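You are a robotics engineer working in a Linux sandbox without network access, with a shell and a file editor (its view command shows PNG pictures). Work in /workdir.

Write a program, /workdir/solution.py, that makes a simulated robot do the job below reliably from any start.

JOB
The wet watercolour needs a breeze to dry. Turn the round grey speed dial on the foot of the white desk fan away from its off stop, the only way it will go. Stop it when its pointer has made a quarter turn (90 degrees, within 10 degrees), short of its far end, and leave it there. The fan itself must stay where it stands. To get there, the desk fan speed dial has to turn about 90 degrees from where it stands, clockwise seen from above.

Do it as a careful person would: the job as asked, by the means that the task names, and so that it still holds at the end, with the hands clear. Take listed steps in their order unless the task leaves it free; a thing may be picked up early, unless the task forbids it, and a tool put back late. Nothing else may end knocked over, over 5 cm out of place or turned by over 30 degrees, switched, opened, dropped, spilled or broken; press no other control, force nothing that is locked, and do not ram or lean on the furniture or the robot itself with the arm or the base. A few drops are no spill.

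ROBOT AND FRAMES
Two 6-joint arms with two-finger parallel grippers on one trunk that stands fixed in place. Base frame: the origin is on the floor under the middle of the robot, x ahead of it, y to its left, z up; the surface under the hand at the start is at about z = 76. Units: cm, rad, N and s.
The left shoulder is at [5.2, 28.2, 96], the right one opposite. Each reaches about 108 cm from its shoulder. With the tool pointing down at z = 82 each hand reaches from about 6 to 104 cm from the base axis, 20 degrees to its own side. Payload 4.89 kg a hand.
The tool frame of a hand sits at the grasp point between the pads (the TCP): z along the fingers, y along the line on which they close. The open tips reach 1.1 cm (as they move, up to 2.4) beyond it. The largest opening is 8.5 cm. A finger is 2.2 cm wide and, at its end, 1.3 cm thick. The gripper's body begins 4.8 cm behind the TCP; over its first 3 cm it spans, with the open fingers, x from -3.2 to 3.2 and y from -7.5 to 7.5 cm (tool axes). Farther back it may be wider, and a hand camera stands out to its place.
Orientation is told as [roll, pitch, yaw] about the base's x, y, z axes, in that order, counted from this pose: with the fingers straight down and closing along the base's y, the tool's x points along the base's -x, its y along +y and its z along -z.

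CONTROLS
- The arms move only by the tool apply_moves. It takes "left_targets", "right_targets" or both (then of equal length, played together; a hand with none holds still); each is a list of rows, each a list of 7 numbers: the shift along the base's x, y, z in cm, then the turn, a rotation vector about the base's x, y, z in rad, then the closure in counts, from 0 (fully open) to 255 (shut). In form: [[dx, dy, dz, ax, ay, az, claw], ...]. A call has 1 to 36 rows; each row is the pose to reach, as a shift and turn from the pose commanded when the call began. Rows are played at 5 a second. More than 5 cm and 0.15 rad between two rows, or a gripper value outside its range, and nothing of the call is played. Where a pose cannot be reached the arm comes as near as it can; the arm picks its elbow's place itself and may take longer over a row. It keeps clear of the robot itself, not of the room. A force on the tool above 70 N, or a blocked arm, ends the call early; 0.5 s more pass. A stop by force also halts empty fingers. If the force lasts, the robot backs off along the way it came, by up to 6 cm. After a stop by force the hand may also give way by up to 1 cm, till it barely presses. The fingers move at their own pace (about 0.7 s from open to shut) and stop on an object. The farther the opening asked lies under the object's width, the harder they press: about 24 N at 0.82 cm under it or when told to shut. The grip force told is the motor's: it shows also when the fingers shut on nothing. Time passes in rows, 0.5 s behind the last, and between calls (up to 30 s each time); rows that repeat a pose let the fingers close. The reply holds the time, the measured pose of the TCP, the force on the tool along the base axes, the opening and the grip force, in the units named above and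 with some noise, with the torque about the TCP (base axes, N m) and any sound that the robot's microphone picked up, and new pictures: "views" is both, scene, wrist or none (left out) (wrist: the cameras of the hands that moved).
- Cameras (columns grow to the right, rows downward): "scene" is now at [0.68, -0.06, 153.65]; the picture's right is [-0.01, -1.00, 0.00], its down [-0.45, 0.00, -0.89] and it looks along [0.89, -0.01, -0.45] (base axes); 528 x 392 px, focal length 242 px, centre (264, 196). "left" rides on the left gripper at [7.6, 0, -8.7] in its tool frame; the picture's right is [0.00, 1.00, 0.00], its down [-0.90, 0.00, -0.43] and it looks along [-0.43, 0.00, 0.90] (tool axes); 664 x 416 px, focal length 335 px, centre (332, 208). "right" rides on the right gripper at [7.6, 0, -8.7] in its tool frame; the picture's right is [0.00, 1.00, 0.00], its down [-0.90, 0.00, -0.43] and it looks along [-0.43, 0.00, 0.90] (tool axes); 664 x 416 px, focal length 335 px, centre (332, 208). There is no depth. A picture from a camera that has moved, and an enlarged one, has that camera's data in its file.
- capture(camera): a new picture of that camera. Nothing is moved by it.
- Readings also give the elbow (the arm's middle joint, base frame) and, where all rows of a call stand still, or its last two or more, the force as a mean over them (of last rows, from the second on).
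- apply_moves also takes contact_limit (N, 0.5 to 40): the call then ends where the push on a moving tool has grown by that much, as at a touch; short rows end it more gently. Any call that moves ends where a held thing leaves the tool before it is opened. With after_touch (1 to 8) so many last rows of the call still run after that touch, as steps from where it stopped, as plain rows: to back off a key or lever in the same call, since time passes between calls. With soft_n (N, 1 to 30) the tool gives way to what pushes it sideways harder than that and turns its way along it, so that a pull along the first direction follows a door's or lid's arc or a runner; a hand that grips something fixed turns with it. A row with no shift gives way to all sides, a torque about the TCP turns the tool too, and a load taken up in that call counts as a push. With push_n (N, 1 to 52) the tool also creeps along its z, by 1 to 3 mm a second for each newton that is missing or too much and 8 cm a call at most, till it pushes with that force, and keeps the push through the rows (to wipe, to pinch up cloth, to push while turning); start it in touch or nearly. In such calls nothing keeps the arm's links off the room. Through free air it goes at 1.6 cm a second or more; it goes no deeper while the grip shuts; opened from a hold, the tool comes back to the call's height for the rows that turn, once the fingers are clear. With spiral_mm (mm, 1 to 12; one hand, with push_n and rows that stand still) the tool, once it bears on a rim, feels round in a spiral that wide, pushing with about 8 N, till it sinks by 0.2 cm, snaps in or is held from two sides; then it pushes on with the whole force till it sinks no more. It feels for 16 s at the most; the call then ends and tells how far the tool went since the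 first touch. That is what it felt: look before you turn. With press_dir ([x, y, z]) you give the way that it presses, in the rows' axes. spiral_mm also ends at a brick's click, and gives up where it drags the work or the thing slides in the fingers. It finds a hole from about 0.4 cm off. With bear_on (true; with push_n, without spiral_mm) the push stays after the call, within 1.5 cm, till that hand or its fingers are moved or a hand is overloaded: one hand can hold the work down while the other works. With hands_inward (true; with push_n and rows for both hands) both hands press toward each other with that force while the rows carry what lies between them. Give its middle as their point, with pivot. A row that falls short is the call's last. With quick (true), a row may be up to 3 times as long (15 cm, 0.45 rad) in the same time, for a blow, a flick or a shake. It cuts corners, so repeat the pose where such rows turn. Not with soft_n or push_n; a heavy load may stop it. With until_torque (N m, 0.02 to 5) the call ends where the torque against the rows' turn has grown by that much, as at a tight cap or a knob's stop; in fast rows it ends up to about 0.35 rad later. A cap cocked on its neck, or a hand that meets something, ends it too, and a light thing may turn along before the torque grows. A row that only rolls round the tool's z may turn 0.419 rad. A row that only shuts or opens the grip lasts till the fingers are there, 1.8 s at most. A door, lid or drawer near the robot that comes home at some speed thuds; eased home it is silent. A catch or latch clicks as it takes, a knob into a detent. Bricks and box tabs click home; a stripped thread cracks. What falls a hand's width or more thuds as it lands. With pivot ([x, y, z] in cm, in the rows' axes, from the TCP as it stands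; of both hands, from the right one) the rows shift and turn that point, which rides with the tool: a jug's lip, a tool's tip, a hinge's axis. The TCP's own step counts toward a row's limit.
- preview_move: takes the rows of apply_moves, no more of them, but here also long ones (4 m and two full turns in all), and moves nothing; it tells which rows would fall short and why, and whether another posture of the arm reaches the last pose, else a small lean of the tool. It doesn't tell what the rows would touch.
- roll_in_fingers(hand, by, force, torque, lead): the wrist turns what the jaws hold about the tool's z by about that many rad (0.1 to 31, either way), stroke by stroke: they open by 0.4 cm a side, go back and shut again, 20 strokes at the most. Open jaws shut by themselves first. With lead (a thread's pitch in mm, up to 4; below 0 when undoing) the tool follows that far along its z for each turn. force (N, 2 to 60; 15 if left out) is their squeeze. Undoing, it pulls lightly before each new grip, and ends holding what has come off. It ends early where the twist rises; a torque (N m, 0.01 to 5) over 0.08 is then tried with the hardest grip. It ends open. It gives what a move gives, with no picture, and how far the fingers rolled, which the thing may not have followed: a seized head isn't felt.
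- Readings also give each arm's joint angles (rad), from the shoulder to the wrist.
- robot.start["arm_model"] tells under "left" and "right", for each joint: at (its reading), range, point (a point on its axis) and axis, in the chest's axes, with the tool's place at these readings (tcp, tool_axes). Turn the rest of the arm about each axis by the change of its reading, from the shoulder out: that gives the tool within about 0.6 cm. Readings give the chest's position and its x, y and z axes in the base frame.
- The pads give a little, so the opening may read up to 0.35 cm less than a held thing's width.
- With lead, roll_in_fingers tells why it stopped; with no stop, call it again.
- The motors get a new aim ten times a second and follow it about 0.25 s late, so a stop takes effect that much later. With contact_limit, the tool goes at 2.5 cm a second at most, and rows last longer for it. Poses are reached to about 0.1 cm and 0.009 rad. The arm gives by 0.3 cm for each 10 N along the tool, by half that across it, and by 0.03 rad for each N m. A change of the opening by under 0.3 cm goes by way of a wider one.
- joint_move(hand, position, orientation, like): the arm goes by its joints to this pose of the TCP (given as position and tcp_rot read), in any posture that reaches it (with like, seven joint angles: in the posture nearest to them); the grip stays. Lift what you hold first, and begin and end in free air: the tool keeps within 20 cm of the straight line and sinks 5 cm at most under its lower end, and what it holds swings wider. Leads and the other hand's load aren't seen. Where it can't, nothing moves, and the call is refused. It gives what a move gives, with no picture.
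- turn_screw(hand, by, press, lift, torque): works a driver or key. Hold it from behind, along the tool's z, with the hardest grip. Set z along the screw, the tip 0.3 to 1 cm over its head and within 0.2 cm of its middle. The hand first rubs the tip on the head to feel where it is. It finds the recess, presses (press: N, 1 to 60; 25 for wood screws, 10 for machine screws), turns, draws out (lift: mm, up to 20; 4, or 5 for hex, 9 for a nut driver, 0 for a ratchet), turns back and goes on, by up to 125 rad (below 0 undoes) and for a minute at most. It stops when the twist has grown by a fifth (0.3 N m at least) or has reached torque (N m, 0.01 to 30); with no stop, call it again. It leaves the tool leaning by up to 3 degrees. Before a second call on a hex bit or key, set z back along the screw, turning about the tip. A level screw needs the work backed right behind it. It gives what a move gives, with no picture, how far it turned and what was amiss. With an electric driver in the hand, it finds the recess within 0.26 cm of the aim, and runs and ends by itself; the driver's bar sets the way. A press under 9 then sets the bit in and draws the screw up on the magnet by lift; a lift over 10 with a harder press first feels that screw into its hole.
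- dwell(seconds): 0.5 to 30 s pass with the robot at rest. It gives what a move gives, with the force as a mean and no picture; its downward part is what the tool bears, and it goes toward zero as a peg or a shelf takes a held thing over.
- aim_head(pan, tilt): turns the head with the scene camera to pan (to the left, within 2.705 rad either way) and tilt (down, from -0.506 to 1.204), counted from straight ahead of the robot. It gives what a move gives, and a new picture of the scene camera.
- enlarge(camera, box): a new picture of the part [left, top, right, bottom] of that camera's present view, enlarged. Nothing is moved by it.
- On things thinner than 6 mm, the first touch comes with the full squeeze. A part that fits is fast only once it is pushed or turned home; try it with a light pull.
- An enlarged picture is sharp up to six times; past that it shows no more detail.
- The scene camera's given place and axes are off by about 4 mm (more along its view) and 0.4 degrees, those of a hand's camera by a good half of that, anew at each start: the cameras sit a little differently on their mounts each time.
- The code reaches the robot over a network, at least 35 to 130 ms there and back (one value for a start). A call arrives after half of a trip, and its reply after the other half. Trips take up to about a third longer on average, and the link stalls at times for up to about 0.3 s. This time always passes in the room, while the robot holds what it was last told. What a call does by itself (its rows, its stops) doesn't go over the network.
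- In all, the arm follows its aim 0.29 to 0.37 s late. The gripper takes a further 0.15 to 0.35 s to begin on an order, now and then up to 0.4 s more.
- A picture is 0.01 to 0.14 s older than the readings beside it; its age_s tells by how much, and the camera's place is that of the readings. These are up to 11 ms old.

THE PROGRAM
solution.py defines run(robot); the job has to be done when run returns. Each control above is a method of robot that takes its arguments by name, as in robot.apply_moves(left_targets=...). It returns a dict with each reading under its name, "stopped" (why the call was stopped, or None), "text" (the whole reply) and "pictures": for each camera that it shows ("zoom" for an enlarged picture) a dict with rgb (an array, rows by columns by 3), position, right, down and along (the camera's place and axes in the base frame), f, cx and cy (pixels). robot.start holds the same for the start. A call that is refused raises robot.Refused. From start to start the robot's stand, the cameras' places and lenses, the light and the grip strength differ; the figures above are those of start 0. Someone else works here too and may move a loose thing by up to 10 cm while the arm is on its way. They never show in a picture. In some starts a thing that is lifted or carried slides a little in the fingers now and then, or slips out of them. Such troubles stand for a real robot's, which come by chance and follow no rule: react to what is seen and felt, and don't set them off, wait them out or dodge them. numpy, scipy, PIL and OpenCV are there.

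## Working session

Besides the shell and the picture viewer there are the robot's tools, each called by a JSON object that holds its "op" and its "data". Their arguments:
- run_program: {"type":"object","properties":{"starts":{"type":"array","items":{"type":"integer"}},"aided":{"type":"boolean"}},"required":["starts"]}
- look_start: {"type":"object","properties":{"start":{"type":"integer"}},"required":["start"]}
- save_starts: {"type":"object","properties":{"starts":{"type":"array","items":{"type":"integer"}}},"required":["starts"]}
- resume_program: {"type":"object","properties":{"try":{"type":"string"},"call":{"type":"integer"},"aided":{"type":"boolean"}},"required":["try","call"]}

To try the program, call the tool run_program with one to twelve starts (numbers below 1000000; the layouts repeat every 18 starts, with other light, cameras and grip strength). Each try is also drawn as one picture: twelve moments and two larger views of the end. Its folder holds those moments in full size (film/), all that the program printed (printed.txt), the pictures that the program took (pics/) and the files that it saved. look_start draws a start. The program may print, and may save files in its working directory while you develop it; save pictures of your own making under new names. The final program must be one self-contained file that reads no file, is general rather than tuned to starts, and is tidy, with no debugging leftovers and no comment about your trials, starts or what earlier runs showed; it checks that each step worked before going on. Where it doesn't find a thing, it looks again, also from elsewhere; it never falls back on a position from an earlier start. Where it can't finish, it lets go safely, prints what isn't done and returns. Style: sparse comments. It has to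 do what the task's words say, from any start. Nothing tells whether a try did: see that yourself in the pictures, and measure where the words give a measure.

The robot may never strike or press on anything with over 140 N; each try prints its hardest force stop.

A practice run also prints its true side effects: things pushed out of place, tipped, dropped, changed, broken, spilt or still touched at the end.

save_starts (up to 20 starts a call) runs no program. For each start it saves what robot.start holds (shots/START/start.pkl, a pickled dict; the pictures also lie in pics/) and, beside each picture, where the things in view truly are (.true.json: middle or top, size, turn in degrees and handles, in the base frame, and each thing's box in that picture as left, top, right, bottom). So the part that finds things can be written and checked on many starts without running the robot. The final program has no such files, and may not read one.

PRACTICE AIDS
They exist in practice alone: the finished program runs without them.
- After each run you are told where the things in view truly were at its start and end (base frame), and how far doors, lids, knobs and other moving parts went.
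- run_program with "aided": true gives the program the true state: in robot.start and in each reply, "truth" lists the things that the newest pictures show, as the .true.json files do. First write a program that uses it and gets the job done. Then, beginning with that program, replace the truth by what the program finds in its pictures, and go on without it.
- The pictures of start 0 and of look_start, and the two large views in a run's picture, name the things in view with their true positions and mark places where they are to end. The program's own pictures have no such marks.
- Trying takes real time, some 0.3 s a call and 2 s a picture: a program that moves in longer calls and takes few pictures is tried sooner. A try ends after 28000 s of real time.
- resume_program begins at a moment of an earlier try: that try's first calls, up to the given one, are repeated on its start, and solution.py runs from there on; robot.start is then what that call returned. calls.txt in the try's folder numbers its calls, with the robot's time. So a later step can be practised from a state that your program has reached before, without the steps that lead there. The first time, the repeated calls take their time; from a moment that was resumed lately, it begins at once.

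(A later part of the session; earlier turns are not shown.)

View /workdir/dev/a.png

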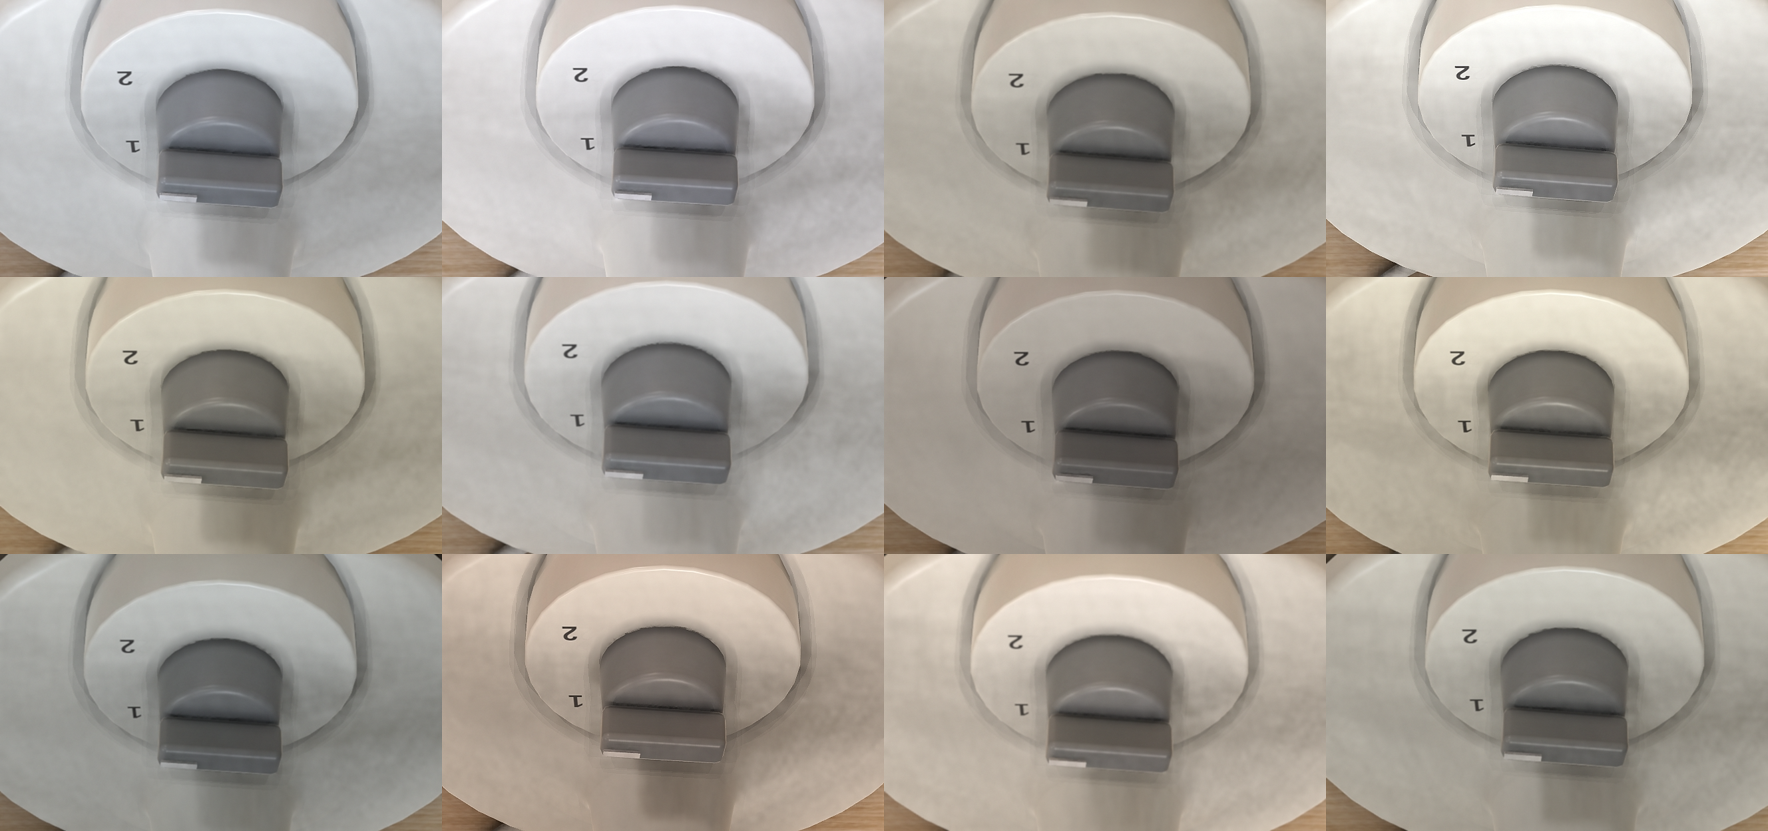

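View /workdir/runs/017_start222/film.png

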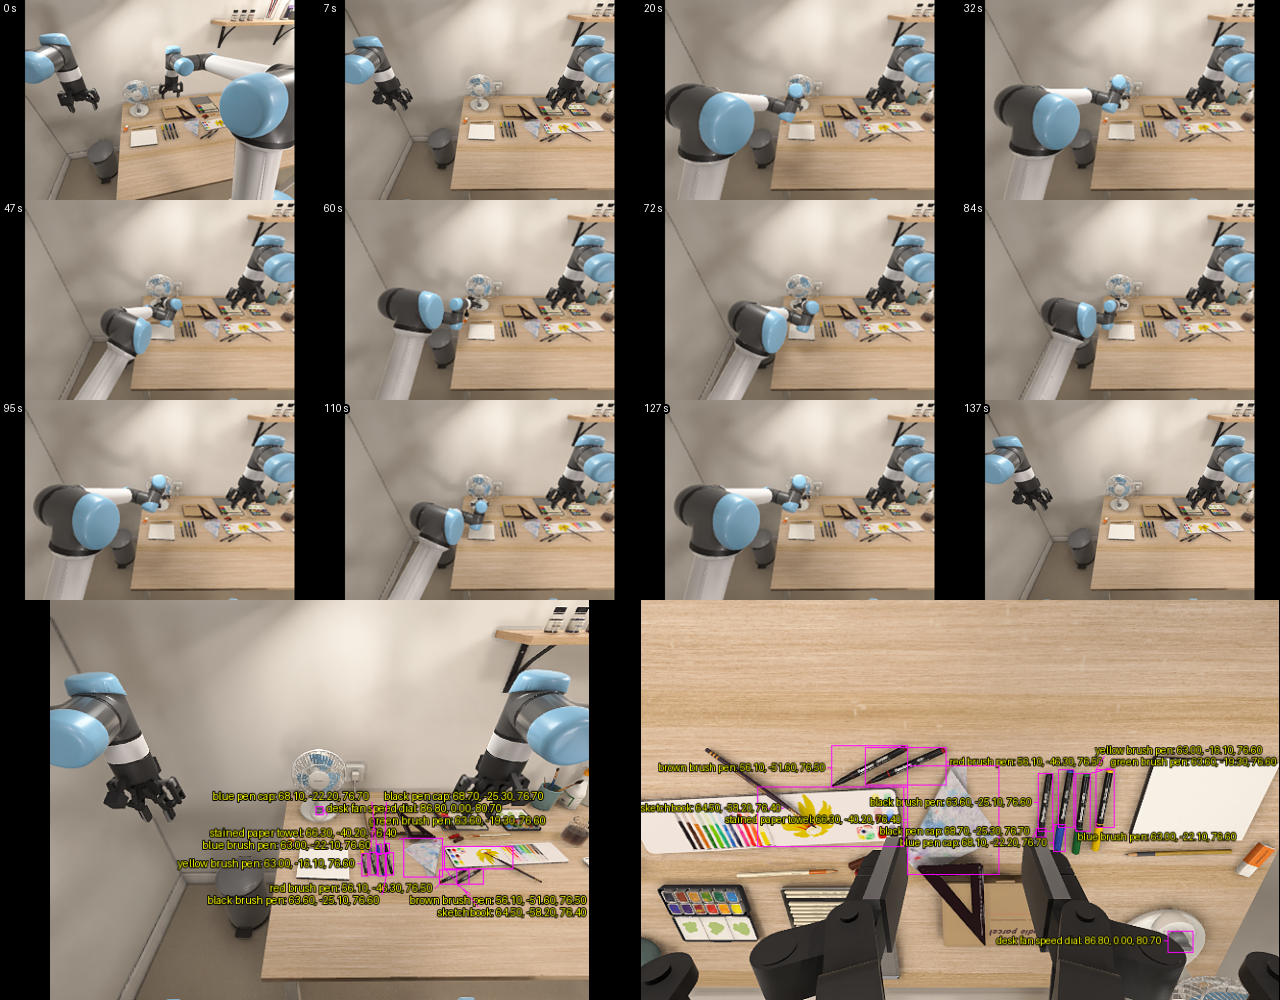

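{"op": "run_program", "data": {"starts": [1002,5017,23456,48213,77770,123461,250003,391842,505050,654329,808081,999983]}}

```text
start 1002: the program ran to its end; ended at 140 s after 90 calls; force stops 0; side effects: none; picture: runs/018_start1002/film.png
truly, at the start (base frame, cm): desk fan speed dial middle [91.8, 0.0, 80.7], turned to 0.0 degrees (shut 0.0, open 120.0); watercolour block middle [66.5, -1.5, 76.5], turned -93.0 degrees; eraser middle [77.5, 11.0, 76.6], turned -20.0 degrees; blue brush pen middle [68.0, -22.1, 76.6], turned -94.0 degrees; black brush pen middle [68.6, -25.1, 76.6], turned -94.0 degrees; green brush pen middle [68.6, -19.3, 76.6], turned -91.0 degrees; yellow brush pen middle [68.0, -16.1, 76.6], turned -92.0 degrees; graphite pencil middle [76.2, -2.0, 76.4], turned -178.0 degrees
truly, at the end (base frame, cm): desk fan speed dial middle [91.8, -0.1, 80.7], turned to 96.7 degrees (shut 0.0, open 120.0); red brush pen middle [61.1, -46.3, 76.5], turned -156.0 degrees; brown brush pen middle [61.1, -51.6, 76.5], turned -153.0 degrees; black brush pen middle [68.6, -25.1, 76.6], turned -94.0 degrees; stained paper towel middle [71.3, -40.2, 76.4]; blue brush pen middle [68.0, -22.1, 76.6], turned -94.0 degrees; green brush pen middle [68.6, -19.3, 76.6], turned -91.0 degrees
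truly, parts that move: desk fan speed dial turns from 0 (shut) to 120 (open) degrees: 0 at the start, 0 to 96.7 on the way, 96.7 at the end; desk fan vanes turns from 0 (shut) to 180 (open) degrees: 0 at the start, 0 to 164127 on the way, 164127 at the end; supply box lid turns from 0 (shut) to 125 (open) degrees: -0 at the start, -0 to -0 on the way, -0 at the end
The pointer stands at 0.4 degrees.
The pointer stands at 59.8 degrees.
The pointer stands at 91.8 degrees.
The pointer stands at 96.9 degrees.
Done: the dial has made its quarter turn and the fan runs.

start 5017: the program ran to its end; ended at 146 s after 91 calls; force stops 0; side effects: none; picture: runs/018_start5017/film.png
truly, at the start (base frame, cm): desk fan speed dial middle [91.8, 5.0, 80.7], turned to 0.0 degrees (shut 0.0, open 120.0); black brush pen middle [68.6, -20.1, 76.6], turned -94.0 degrees; blue brush pen middle [68.0, -17.1, 76.6], turned -94.0 degrees; green brush pen middle [68.6, -14.3, 76.6], turned -91.0 degrees; yellow brush pen middle [68.0, -11.1, 76.6], turned -92.0 degrees; red brush pen middle [61.1, -41.3, 76.5], turned -156.0 degrees; black pen cap middle [73.7, -20.3, 76.7], turned -94.0 degrees; blue pen cap middle [73.1, -17.2, 76.7], turned -94.0 degrees; stained paper towel middle [71.3, -35.2, 76.4]; green pen cap middle [73.7, -14.2, 76.7], turned -91.0 degrees; eraser middle [77.5, 16.0, 76.6], turned -20.0 degrees; yellow pen cap middle [73.1, -11.1, 76.7], turned -92.0 degrees; brown brush pen middle [61.1, -46.6, 76.5], turned -153.0 degrees; desk fan vanes middle [93.3, 5.0, 97.2], turned to 0.0 degrees (shut 0.0, open 180.0)
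truly, at the end (base frame, cm): desk fan speed dial middle [91.8, 5.0, 80.7], turned to 97.6 degrees (shut 0.0, open 120.0); red brush pen middle [61.1, -41.3, 76.5], turned -156.0 degrees; brown brush pen middle [61.1, -46.6, 76.5], turned -153.0 degrees; stained paper towel middle [71.3, -35.2, 76.4]; black brush pen middle [68.6, -20.1, 76.6], turned -94.0 degrees; sketchbook middle [69.5, -53.2, 76.4], turned -87.0 degrees
truly, parts that move: desk fan speed dial turns from 0 (shut) to 120 (open) degrees: 0 at the start, 0 to 97.6 on the way, 97.6 at the end; desk fan vanes turns from 0 (shut) to 180 (open) degrees: 0 at the start, 0 to 167987 on the way, 167987 at the end; supply box lid turns from 0 (shut) to 125 (open) degrees: -0 at the start, -0 to -0 on the way, -0 at the end
The pointer stands at -0.1 degrees.
The pointer stands at 60.2 degrees.
The pointer stands at 89.1 degrees.
The pointer stands at 96.9 degrees.
Done: the dial has made its quarter turn and the fan runs.

start 23456: the program ran to its end; ended at 149 s after 93 calls; force stops 0; side effects: none; picture: runs/018_start23456/film.png
truly, at the start (base frame, cm): desk fan speed dial middle [91.8, 0.0, 80.7], turned to 0.0 degrees (shut 0.0, open 120.0); eraser middle [77.5, 11.0, 76.6], turned -20.0 degrees; black brush pen middle [68.6, -25.1, 76.6], turned -94.0 degrees; blue brush pen middle [68.0, -22.1, 76.6], turned -94.0 degrees; green brush pen middle [68.6, -19.3, 76.6], turned -91.0 degrees; watercolour block middle [66.5, -1.5, 76.5], turned -93.0 degrees; yellow brush pen middle [68.0, -16.1, 76.6], turned -92.0 degrees; black pen cap middle [73.7, -25.3, 76.7], turned -94.0 degrees; blue pen cap middle [73.1, -22.2, 76.7], turned -94.0 degrees; desk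 fan vanes middle [93.3, 0.0, 97.2], turned to 0.0 degrees (shut 0.0, open 180.0); green pen cap middle [73.7, -19.2, 76.7], turned -91.0 degrees; yellow pen cap middle [73.1, -16.1, 76.7], turned -92.0 degrees; stained paper towel middle [71.3, -40.2, 76.4]; red brush pen middle [61.1, -46.3, 76.5], turned -156.0 degrees; graphite pencil middle [76.2, -2.0, 76.4], turned -178.0 degrees
truly, at the end (base frame, cm): desk fan speed dial middle [91.8, -0.1, 80.7], turned to 97.8 degrees (shut 0.0, open 120.0); red brush pen middle [61.1, -46.3, 76.5], turned -156.0 degrees; brown brush pen middle [61.1, -51.6, 76.5], turned -153.0 degrees; stained paper towel middle [71.3, -40.2, 76.4]; black brush pen middle [68.6, -25.1, 76.6], turned -94.0 degrees; blue brush pen middle [68.0, -22.1, 76.6], turned -94.0 degrees; green brush pen middle [68.6, -19.3, 76.6], turned -91.0 degrees
truly, parts that move: desk fan speed dial turns from 0 (shut) to 120 (open) degrees: 0 at the start, 0 to 97.9 on the way, 97.8 at the end; desk fan vanes turns from 0 (shut) to 180 (open) degrees: 0 at the start, 0 to 170398 on the way, 170398 at the end; supply box lid turns from 0 (shut) to 125 (open) degrees: -0 at the start, -0 to -0 on the way, -0 at the end
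The pointer stands at -0.2 degrees.
The pointer stands at 59.3 degrees.
The pointer stands at 91.1 degrees.
The pointer stands at 97.9 degrees.
Done: the dial has made its quarter turn and the fan runs.

start 48213: the program ran to its end; ended at 141 s after 92 calls; force stops 0; side effects: none; picture: runs/018_start48213/film.png
truly, at the start (base frame, cm): desk fan speed dial middle [91.8, 5.0, 80.7], turned to 0.0 degrees (shut 0.0, open 120.0); blue brush pen middle [68.0, -17.1, 76.6], turned -94.0 degrees; black brush pen middle [68.6, -20.1, 76.6], turned -94.0 degrees; green brush pen middle [68.6, -14.3, 76.6], turned -91.0 degrees; yellow brush pen middle [68.0, -11.1, 76.6], turned -92.0 degrees; red brush pen middle [61.1, -41.3, 76.5], turned -156.0 degrees; blue pen cap middle [73.1, -17.2, 76.7], turned -94.0 degrees; black pen cap middle [73.7, -20.3, 76.7], turned -94.0 degrees; green pen cap middle [73.7, -14.2, 76.7], turned -91.0 degrees; yellow pen cap middle [73.1, -11.1, 76.7], turned -92.0 degrees; stained paper towel middle [71.3, -35.2, 76.4]; brown brush pen middle [61.1, -46.6, 76.5], turned -153.0 degrees; watercolour block middle [66.5, 3.5, 76.5], turned -93.0 degrees; eraser middle [77.5, 16.0, 76.6], turned -20.0 degrees; set square middle [86.2, -34.3, 78.5], turned -87.0 degrees
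truly, at the end (base frame, cm): desk fan speed dial middle [91.8, 4.9, 80.7], turned to 97.1 degrees (shut 0.0, open 120.0); red brush pen middle [61.1, -41.3, 76.5], turned -156.0 degrees; brown brush pen middle [61.1, -46.6, 76.5], turned -153.0 degrees; stained paper towel middle [71.3, -35.2, 76.4]; sketchbook middle [69.5, -53.2, 76.4], turned -87.0 degrees; black brush pen middle [68.6, -20.1, 76.6], turned -94.0 degrees
truly, parts that move: desk fan speed dial turns from 0 (shut) to 120 (open) degrees: 0 at the start, 0 to 97.1 on the way, 97.1 at the end; desk fan vanes turns from 0 (shut) to 180 (open) degrees: 0 at the start, 0 to 167892 on the way, 167892 at the end; supply box lid turns from 0 (shut) to 125 (open) degrees: -0 at the start, -0 to -0 on the way, -0 at the end
The pointer stands at 0.3 degrees.
The pointer stands at 60.1 degrees.
The pointer stands at 91.5 degrees.
The pointer stands at 97.0 degrees.
Done: the dial has made its quarter turn and the fan runs.

start 77770: the program ran to its end; ended at 147 s after 91 calls; force stops 0; side effects: none; picture: runs/018_start77770/film.png
truly, at the start (base frame, cm): desk fan speed dial middle [91.8, 0.0, 80.7], turned to 0.0 degrees (shut 0.0, open 120.0); blue brush pen middle [68.0, -22.1, 76.6], turned -94.0 degrees; black brush pen middle [68.6, -25.1, 76.6], turned -94.0 degrees; green brush pen middle [68.6, -19.3, 76.6], turned -91.0 degrees; yellow brush pen middle [68.0, -16.1, 76.6], turned -92.0 degrees; red brush pen middle [61.1, -46.3, 76.5], turned -156.0 degrees; blue pen cap middle [73.1, -22.2, 76.7], turned -94.0 degrees; black pen cap middle [73.7, -25.3, 76.7], turned -94.0 degrees; green pen cap middle [73.7, -19.2, 76.7], turned -91.0 degrees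; yellow pen cap middle [73.1, -16.1, 76.7], turned -92.0 degrees; stained paper towel middle [71.3, -40.2, 76.4]; brown brush pen middle [61.1, -51.6, 76.5], turned -153.0 degrees
truly, at the end (base frame, cm): desk fan speed dial middle [91.8, 0.0, 80.7], turned to 96.8 degrees (shut 0.0, open 120.0); red brush pen middle [61.1, -46.3, 76.5], turned -156.0 degrees; brown brush pen middle [61.1, -51.6, 76.5], turned -153.0 degrees; stained paper towel middle [71.3, -40.2, 76.4]; black brush pen middle [68.6, -25.1, 76.6], turned -94.0 degrees; blue brush pen middle [68.0, -22.1, 76.6], turned -94.0 degrees; green brush pen middle [68.6, -19.3, 76.6], turned -91.0 degrees
truly, parts that move: desk fan speed dial turns from 0 (shut) to 120 (open) degrees: 0 at the start, 0 to 96.8 on the way, 96.8 at the end; desk fan vanes turns from 0 (shut) to 180 (open) degrees: 0 at the start, 0 to 169609 on the way, 169609 at the end; supply box lid turns from 0 (shut) to 125 (open) degrees: -0 at the start, -0 to -0 on the way, -0 at the end
The pointer stands at -0.1 degrees.
The pointer stands at 59.3 degrees.
The pointer stands at 90.5 degrees.
The pointer stands at 95.9 degrees.
Done: the dial has made its quarter turn and the fan runs.

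start 123461: the program ran to its end; ended at 147 s after 91 calls; force stops 0; side effects: none; picture: runs/018_start123461/film.png
truly, at the start (base frame, cm): desk fan speed dial middle [91.8, 0.0, 80.7], turned to 0.0 degrees (shut 0.0, open 120.0); black brush pen middle [68.6, -25.1, 76.6], turned -94.0 degrees; stained paper towel middle [71.3, -40.2, 76.4]; black pen cap middle [73.7, -25.3, 76.7], turned -94.0 degrees; blue brush pen middle [68.0, -22.1, 76.6], turned -94.0 degrees; blue pen cap middle [73.1, -22.2, 76.7], turned -94.0 degrees; green brush pen middle [68.6, -19.3, 76.6], turned -91.0 degrees; set square middle [86.2, -39.3, 78.5], turned -87.0 degrees; red brush pen middle [61.1, -46.3, 76.5], turned -156.0 degrees; green pen cap middle [73.7, -19.2, 76.7], turned -91.0 degrees; yellow brush pen middle [68.0, -16.1, 76.6], turned -92.0 degrees; yellow pen cap middle [73.1, -16.1, 76.7], turned -92.0 degrees; brown brush pen middle [61.1, -51.6, 76.5], turned -153.0 degrees; supply box lid middle [88.4, -30.5, 78.1], turned to -0.0 degrees (shut 0.0, open 125.0); supply box middle [88.4, -30.5, 76.8], turned -90.0 degrees; brown pen cap middle [77.7, -54.6, 76.7], turned 25.0 degrees
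truly, at the end (base frame, cm): desk fan speed dial middle [91.8, 0.0, 80.7], turned to 96.8 degrees (shut 0.0, open 120.0); red brush pen middle [61.1, -46.3, 76.5], turned -156.0 degrees; brown brush pen middle [61.1, -51.6, 76.5], turned -153.0 degrees; stained paper towel middle [71.3, -40.2, 76.4]; black brush pen middle [68.6, -25.1, 76.6], turned -94.0 degrees; blue brush pen middle [68.0, -22.1, 76.6], turned -94.0 degrees; green brush pen middle [68.6, -19.3, 76.6], turned -91.0 degrees
truly, parts that move: desk fan speed dial turns from 0 (shut) to 120 (open) degrees: 0 at the start, 0 to 96.8 on the way, 96.8 at the end; supply box lid turns from 0 (shut) to 125 (open) degrees: -0 at the start, -0 to -0 on the way, -0 at the end; desk fan vanes turns from 0 (shut) to 180 (open) degrees: 0 at the start, 0 to 179240 on the way, 179240 at the end
The pointer stands at -0.2 degrees.
The pointer stands at 60.0 degrees.
The pointer stands at 90.3 degrees.
The pointer stands at 96.3 degrees.
Done: the dial has made its quarter turn and the fan runs.

start 250003: the program ran to its end; ended at 149 s after 92 calls; force stops 0; side effects: none; picture: runs/018_start250003/film.png
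truly, at the start (base frame, cm): desk fan speed dial middle [91.8, 5.0, 80.7], turned to 0.0 degrees (shut 0.0, open 120.0); black brush pen middle [68.6, -20.1, 76.6], turned -94.0 degrees; blue brush pen middle [68.0, -17.1, 76.6], turned -94.0 degrees; green brush pen middle [68.6, -14.3, 76.6], turned -91.0 degrees; red brush pen middle [61.1, -41.3, 76.5], turned -156.0 degrees; black pen cap middle [73.7, -20.3, 76.7], turned -94.0 degrees; yellow brush pen middle [68.0, -11.1, 76.6], turned -92.0 degrees; blue pen cap middle [73.1, -17.2, 76.7], turned -94.0 degrees; stained paper towel middle [71.3, -35.2, 76.4]; green pen cap middle [73.7, -14.2, 76.7], turned -91.0 degrees; watercolour block middle [66.5, 3.5, 76.5], turned -93.0 degrees; yellow pen cap middle [73.1, -11.1, 76.7], turned -92.0 degrees; brown brush pen middle [61.1, -46.6, 76.5], turned -153.0 degrees; set square middle [86.2, -34.3, 78.5], turned -87.0 degrees; eraser middle [77.5, 16.0, 76.6], turned -20.0 degrees
truly, at the end (base frame, cm): desk fan speed dial middle [91.8, 5.0, 80.7], turned to 97.0 degrees (shut 0.0, open 120.0); red brush pen middle [61.1, -41.3, 76.5], turned -156.0 degrees; brown brush pen middle [61.1, -46.6, 76.5], turned -153.0 degrees; stained paper towel middle [71.3, -35.2, 76.4]; sketchbook middle [69.5, -53.2, 76.4], turned -87.0 degrees; black brush pen middle [68.6, -20.1, 76.6], turned -94.0 degrees
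truly, parts that move: desk fan speed dial turns from 0 (shut) to 120 (open) degrees: 0 at the start, 0 to 97 on the way, 97 at the end; desk fan vanes turns from 0 (shut) to 180 (open) degrees: 0 at the start, 0 to 175601 on the way, 175601 at the end; supply box lid turns from 0 (shut) to 125 (open) degrees: -0 at the start, -0 to -0 on the way, -0 at the end
The pointer stands at 0.1 degrees.
The pointer stands at 59.9 degrees.
The pointer stands at 90.3 degrees.
The pointer stands at 96.5 degrees.
Done: the dial has made its quarter turn and the fan runs.

start 391842: the program ran to its end; ended at 135 s after 88 calls; force stops 0; side effects: none; picture: runs/018_start391842/film.png
truly, at the start (base frame, cm): desk fan speed dial middle [86.8, 0.0, 80.7], turned to 0.0 degrees (shut 0.0, open 120.0); yellow brush pen middle [63.0, -16.1, 76.6], turned -92.0 degrees; green brush pen middle [63.6, -19.3, 76.6], turned -91.0 degrees; blue brush pen middle [63.0, -22.1, 76.6], turned -94.0 degrees; black brush pen middle [63.6, -25.1, 76.6], turned -94.0 degrees; yellow pen cap middle [68.1, -16.1, 76.7], turned -92.0 degrees; blue pen cap middle [68.1, -22.2, 76.7], turned -94.0 degrees; green pen cap middle [68.7, -19.2, 76.7], turned -91.0 degrees; black pen cap middle [68.7, -25.3, 76.7], turned -94.0 degrees; watercolour block middle [61.5, -1.5, 76.5], turned -93.0 degrees; eraser middle [72.5, 11.0, 76.6], turned -20.0 degrees; desk fan vanes middle [88.3, 0.0, 97.2], turned to 0.0 degrees (shut 0.0, open 180.0); graphite pencil middle [71.2, -2.0, 76.4], turned -178.0 degrees; stained paper towel middle [66.3, -40.2, 76.4]
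truly, at the end (base frame, cm): desk fan speed dial middle [86.7, -0.2, 80.7], turned to 96.7 degrees (shut 0.0, open 120.0); red brush pen middle [56.1, -46.3, 76.5], turned -156.0 degrees; brown brush pen middle [56.1, -51.6, 76.5], turned -153.0 degrees; stained paper towel middle [66.3, -40.2, 76.4]; black brush pen middle [63.6, -25.1, 76.6], turned -94.0 degrees; blue brush pen middle [63.0, -22.1, 76.6], turned -94.0 degrees; green brush pen middle [63.6, -19.3, 76.6], turned -91.0 degrees; black pen cap middle [68.7, -25.3, 76.7], turned -94.0 degrees; blue pen cap middle [68.1, -22.2, 76.7], turned -94.0 degrees; yellow brush pen middle [63.0, -16.1, 76.6], turned -92.0 degrees; sketchbook middle [64.5, -58.2, 76.4], turned -87.0 degrees
truly, parts that move: desk fan speed dial turns from 0 (shut) to 120 (open) degrees: 0 at the start, 0 to 96.7 on the way, 96.7 at the end; desk fan vanes turns from 0 (shut) to 180 (open) degrees: 0 at the start, 0 to 161572 on the way, 161572 at the end; supply box lid turns from 0 (shut) to 125 (open) degrees: -0 at the start, -0 to -0 on the way, -0 at the end
The pointer stands at 0.2 degrees.
The pointer stands at 60.1 degrees.
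The pointer stands at 90.6 degrees.
The pointer stands at 96.6 degrees.
Done: the dial has made its quarter turn and the fan runs.

start 505050: the program ran to its end; ended at 141 s after 90 calls; force stops 0; side effects: none; picture: runs/018_start505050/film.png
truly, at the start (base frame, cm): desk fan speed dial middle [86.8, 0.0, 80.7], turned to 0.0 degrees (shut 0.0, open 120.0); black brush pen middle [63.6, -25.1, 76.6], turned -94.0 degrees; blue brush pen middle [63.0, -22.1, 76.6], turned -94.0 degrees; green brush pen middle [63.6, -19.3, 76.6], turned -91.0 degrees; black pen cap middle [68.7, -25.3, 76.7], turned -94.0 degrees; blue pen cap middle [68.1, -22.2, 76.7], turned -94.0 degrees; yellow brush pen middle [63.0, -16.1, 76.6], turned -92.0 degrees; green pen cap middle [68.7, -19.2, 76.7], turned -91.0 degrees; stained paper towel middle [66.3, -40.2, 76.4]; yellow pen cap middle [68.1, -16.1, 76.7], turned -92.0 degrees; red brush pen middle [56.1, -46.3, 76.5], turned -156.0 degrees; set square middle [81.2, -39.3, 78.5], turned -87.0 degrees; supply box lid middle [83.4, -30.5, 78.1], turned to -0.0 degrees (shut 0.0, open 125.0); brown brush pen middle [56.1, -51.6, 76.5], turned -153.0 degrees; eraser middle [72.5, 11.0, 76.6], turned -20.0 degrees; supply box middle [83.4, -30.5, 76.8], turned -90.0 degrees
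truly, at the end (base frame, cm): desk fan speed dial middle [86.8, 0.0, 80.7], turned to 96.5 degrees (shut 0.0, open 120.0); red brush pen middle [56.1, -46.3, 76.5], turned -156.0 degrees; brown brush pen middle [56.1, -51.6, 76.5], turned -153.0 degrees; stained paper towel middle [66.3, -40.2, 76.4]; black brush pen middle [63.6, -25.1, 76.6], turned -94.0 degrees; blue brush pen middle [63.0, -22.1, 76.6], turned -94.0 degrees; green brush pen middle [63.6, -19.3, 76.6], turned -91.0 degrees; black pen cap middle [68.7, -25.3, 76.7], turned -94.0 degrees; blue pen cap middle [68.1, -22.2, 76.7], turned -94.0 degrees; yellow brush pen middle [63.0, -16.1, 76.6], turned -92.0 degrees; sketchbook middle [64.5, -58.2, 76.4], turned -87.0 degrees
truly, parts that move: desk fan speed dial turns from 0 (shut) to 120 (open) degrees: 0 at the start, 0 to 96.6 on the way, 96.5 at the end; supply box lid turns from 0 (shut) to 125 (open) degrees: -0 at the start, -0 to -0 on the way, -0 at the end; desk fan vanes turns from 0 (shut) to 180 (open) degrees: 0 at the start, 0 to 166468 on the way, 166468 at the end
The pointer stands at -0.1 degrees.
The pointer stands at 60.0 degrees.
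The pointer stands at 90.3 degrees.
The pointer stands at 96.8 degrees.
Done: the dial has made its quarter turn and the fan runs.

start 654329: the program ran to its end; ended at 140 s after 90 calls; force stops 0; side effects: none; picture: runs/018_start654329/film.png
truly, at the start (base frame, cm): desk fan speed dial middle [91.8, 5.0, 80.7], turned to 0.0 degrees (shut 0.0, open 120.0); blue brush pen middle [68.0, -17.1, 76.6], turned -94.0 degrees; yellow brush pen middle [68.0, -11.1, 76.6], turned -92.0 degrees; green brush pen middle [68.6, -14.3, 76.6], turned -91.0 degrees; black brush pen middle [68.6, -20.1, 76.6], turned -94.0 degrees; watercolour block middle [66.5, 3.5, 76.5], turned -93.0 degrees; blue pen cap middle [73.1, -17.2, 76.7], turned -94.0 degrees; yellow pen cap middle [73.1, -11.0, 76.7], turned -92.0 degrees; green pen cap middle [73.7, -14.2, 76.7], turned -91.0 degrees; black pen cap middle [73.7, -20.3, 76.7], turned -94.0 degrees; eraser middle [77.5, 16.0, 76.6], turned -20.0 degrees; graphite pencil middle [76.2, 3.0, 76.4], turned -178.0 degrees
truly, at the end (base frame, cm): desk fan speed dial middle [91.8, 4.9, 80.7], turned to 97.1 degrees (shut 0.0, open 120.0); red brush pen middle [61.1, -41.2, 76.5], turned -156.0 degrees; brown brush pen middle [61.1, -46.6, 76.5], turned -153.0 degrees; stained paper towel middle [71.3, -35.2, 76.4]; sketchbook middle [69.5, -53.1, 76.4], turned -87.0 degrees; black brush pen middle [68.6, -20.1, 76.6], turned -94.0 degrees
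truly, parts that move: desk fan speed dial turns from 0 (shut) to 120 (open) degrees: 0 at the start, 0 to 97.1 on the way, 97.1 at the end; desk fan vanes turns from 0 (shut) to 180 (open) degrees: 0 at the start, 0 to 163756 on the way, 163756 at the end; supply box lid turns from 0 (shut) to 125 (open) degrees: -0 at the start, -0 to -0 on the way, -0 at the end
The pointer stands at 0.4 degrees.
The pointer stands at 59.9 degrees.
The pointer stands at 90.7 degrees.
The pointer stands at 97.1 degrees.
Done: the dial has made its quarter turn and the fan runs.

start 808081: the program ran to its end; ended at 142 s after 88 calls; force stops 0; side effects: none; picture: runs/018_start808081/film.png
truly, at the start (base frame, cm): desk fan speed dial middle [91.8, 5.0, 80.7], turned to 0.0 degrees (shut 0.0, open 120.0); black brush pen middle [68.6, -20.1, 76.6], turned -94.0 degrees; blue brush pen middle [68.0, -17.1, 76.6], turned -94.0 degrees; black pen cap middle [73.7, -20.3, 76.7], turned -94.0 degrees; stained paper towel middle [71.3, -35.2, 76.4]; green brush pen middle [68.6, -14.3, 76.6], turned -91.0 degrees; blue pen cap middle [73.1, -17.2, 76.7], turned -94.0 degrees; red brush pen middle [61.1, -41.3, 76.5], turned -156.0 degrees; yellow brush pen middle [68.0, -11.1, 76.6], turned -92.0 degrees; green pen cap middle [73.7, -14.2, 76.7], turned -91.0 degrees; yellow pen cap middle [73.1, -11.1, 76.7], turned -92.0 degrees; set square middle [86.2, -34.3, 78.5], turned -87.0 degrees; brown brush pen middle [61.1, -46.6, 76.5], turned -153.0 degrees; supply box lid middle [88.4, -25.5, 78.1], turned to -0.0 degrees (shut 0.0, open 125.0); eraser middle [77.5, 16.0, 76.6], turned -20.0 degrees; supply box middle [88.4, -25.5, 76.8], turned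 -90.0 degrees
truly, at the end (base frame, cm): desk fan speed dial middle [91.8, 4.9, 80.7], turned to 97.1 degrees (shut 0.0, open 120.0); red brush pen middle [61.1, -41.3, 76.5], turned -156.0 degrees; brown brush pen middle [61.1, -46.6, 76.5], turned -153.0 degrees; stained paper towel middle [71.3, -35.2, 76.4]; black brush pen middle [68.6, -20.1, 76.6], turned -94.0 degrees; sketchbook middle [69.5, -53.2, 76.4], turned -87.0 degrees
truly, parts that move: desk fan speed dial turns from 0 (shut) to 120 (open) degrees: 0 at the start, 0 to 97.2 on the way, 97.1 at the end; supply box lid turns from 0 (shut) to 125 (open) degrees: -0 at the start, -0 to -0 on the way, -0 at the end; desk fan vanes turns from 0 (shut) to 180 (open) degrees: 0 at the start, 0 to 167591 on the way, 167591 at the end
The pointer stands at -0.5 degrees.
The pointer stands at 60.2 degrees.
The pointer stands at 90.6 degrees.
The pointer stands at 97.9 degrees.
Done: the dial has made its quarter turn and the fan runs.

start 999983: the program ran to its end; ended at 141 s after 92 calls; force stops 0; side effects: none; picture: runs/018_start999983/film.png
truly, at the start (base frame, cm): desk fan speed dial middle [91.8, 5.0, 80.7], turned to 0.0 degrees (shut 0.0, open 120.0); black brush pen middle [68.6, -20.1, 76.6], turned -94.0 degrees; blue brush pen middle [68.0, -17.1, 76.6], turned -94.0 degrees; green brush pen middle [68.6, -14.3, 76.6], turned -91.0 degrees; yellow brush pen middle [68.0, -11.1, 76.6], turned -92.0 degrees; red brush pen middle [61.1, -41.3, 76.5], turned -156.0 degrees; blue pen cap middle [73.1, -17.2, 76.7], turned -94.0 degrees; black pen cap middle [73.7, -20.3, 76.7], turned -94.0 degrees; green pen cap middle [73.7, -14.2, 76.7], turned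 -91.0 degrees; stained paper towel middle [71.3, -35.2, 76.4]; yellow pen cap middle [73.1, -11.1, 76.7], turned -92.0 degrees; brown brush pen middle [61.1, -46.6, 76.5], turned -153.0 degrees; watercolour block middle [66.5, 3.5, 76.5], turned -93.0 degrees
truly, at the end (base frame, cm): desk fan speed dial middle [91.8, 5.0, 80.7], turned to 97.5 degrees (shut 0.0, open 120.0); red brush pen middle [61.1, -41.3, 76.5], turned -156.0 degrees; brown brush pen middle [61.1, -46.6, 76.5], turned -153.0 degrees; stained paper towel middle [71.3, -35.2, 76.4]; sketchbook middle [69.5, -53.2, 76.4], turned -87.0 degrees; black brush pen middle [68.6, -20.1, 76.6], turned -94.0 degrees
truly, parts that move: desk fan speed dial turns from 0 (shut) to 120 (open) degrees: 0 at the start, 0 to 97.6 on the way, 97.5 at the end; desk fan vanes turns from 0 (shut) to 180 (open) degrees: 0 at the start, 0 to 161548 on the way, 161548 at the end; supply box lid turns from 0 (shut) to 125 (open) degrees: -0 at the start, -0 to -0 on the way, -0 at the end
The pointer stands at -0.3 degrees.
The pointer stands at 59.0 degrees.
The pointer stands at 90.0 degrees.
The pointer stands at 96.4 degrees.
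Done: the dial has made its quarter turn and the fan runs.
```

```bash
cd /workdir && cmp solution.py dev/final.py && echo same && python3 -m py_compile solution.py && wc -l solution.py && grep -nE "open\(|pickle|imwrite|\.save\(|truth|np\.load" solution.py; grep -n "#" solution.py | head -40
```

```text
same
527 solution.py
8:# Lengths are in cm, angles in degrees. The dial is a round body with a rib on top;
9:# its place is the middle of its base, which sits on a raised boss of the fan's foot.
18:BODY_PROFILE = ((1.59, 0.0), (1.5, 1.26), (1.45, 1.4), (1.34, 1.46))  # radius, height
31:# Azimuth, slope of the tool, the camera's distance and height from the dial, roll.
340:        self.pose = None  # the dial's x, y, z and the direction of its rib
342:        self.heading = None  # where the pointer points at the off stop
357:        # Placed by the tool's reading, so that what is seen and where the fingers go share one frame.
486:            # Between two speeds the motor may be off: go on, but within the tolerance.
```

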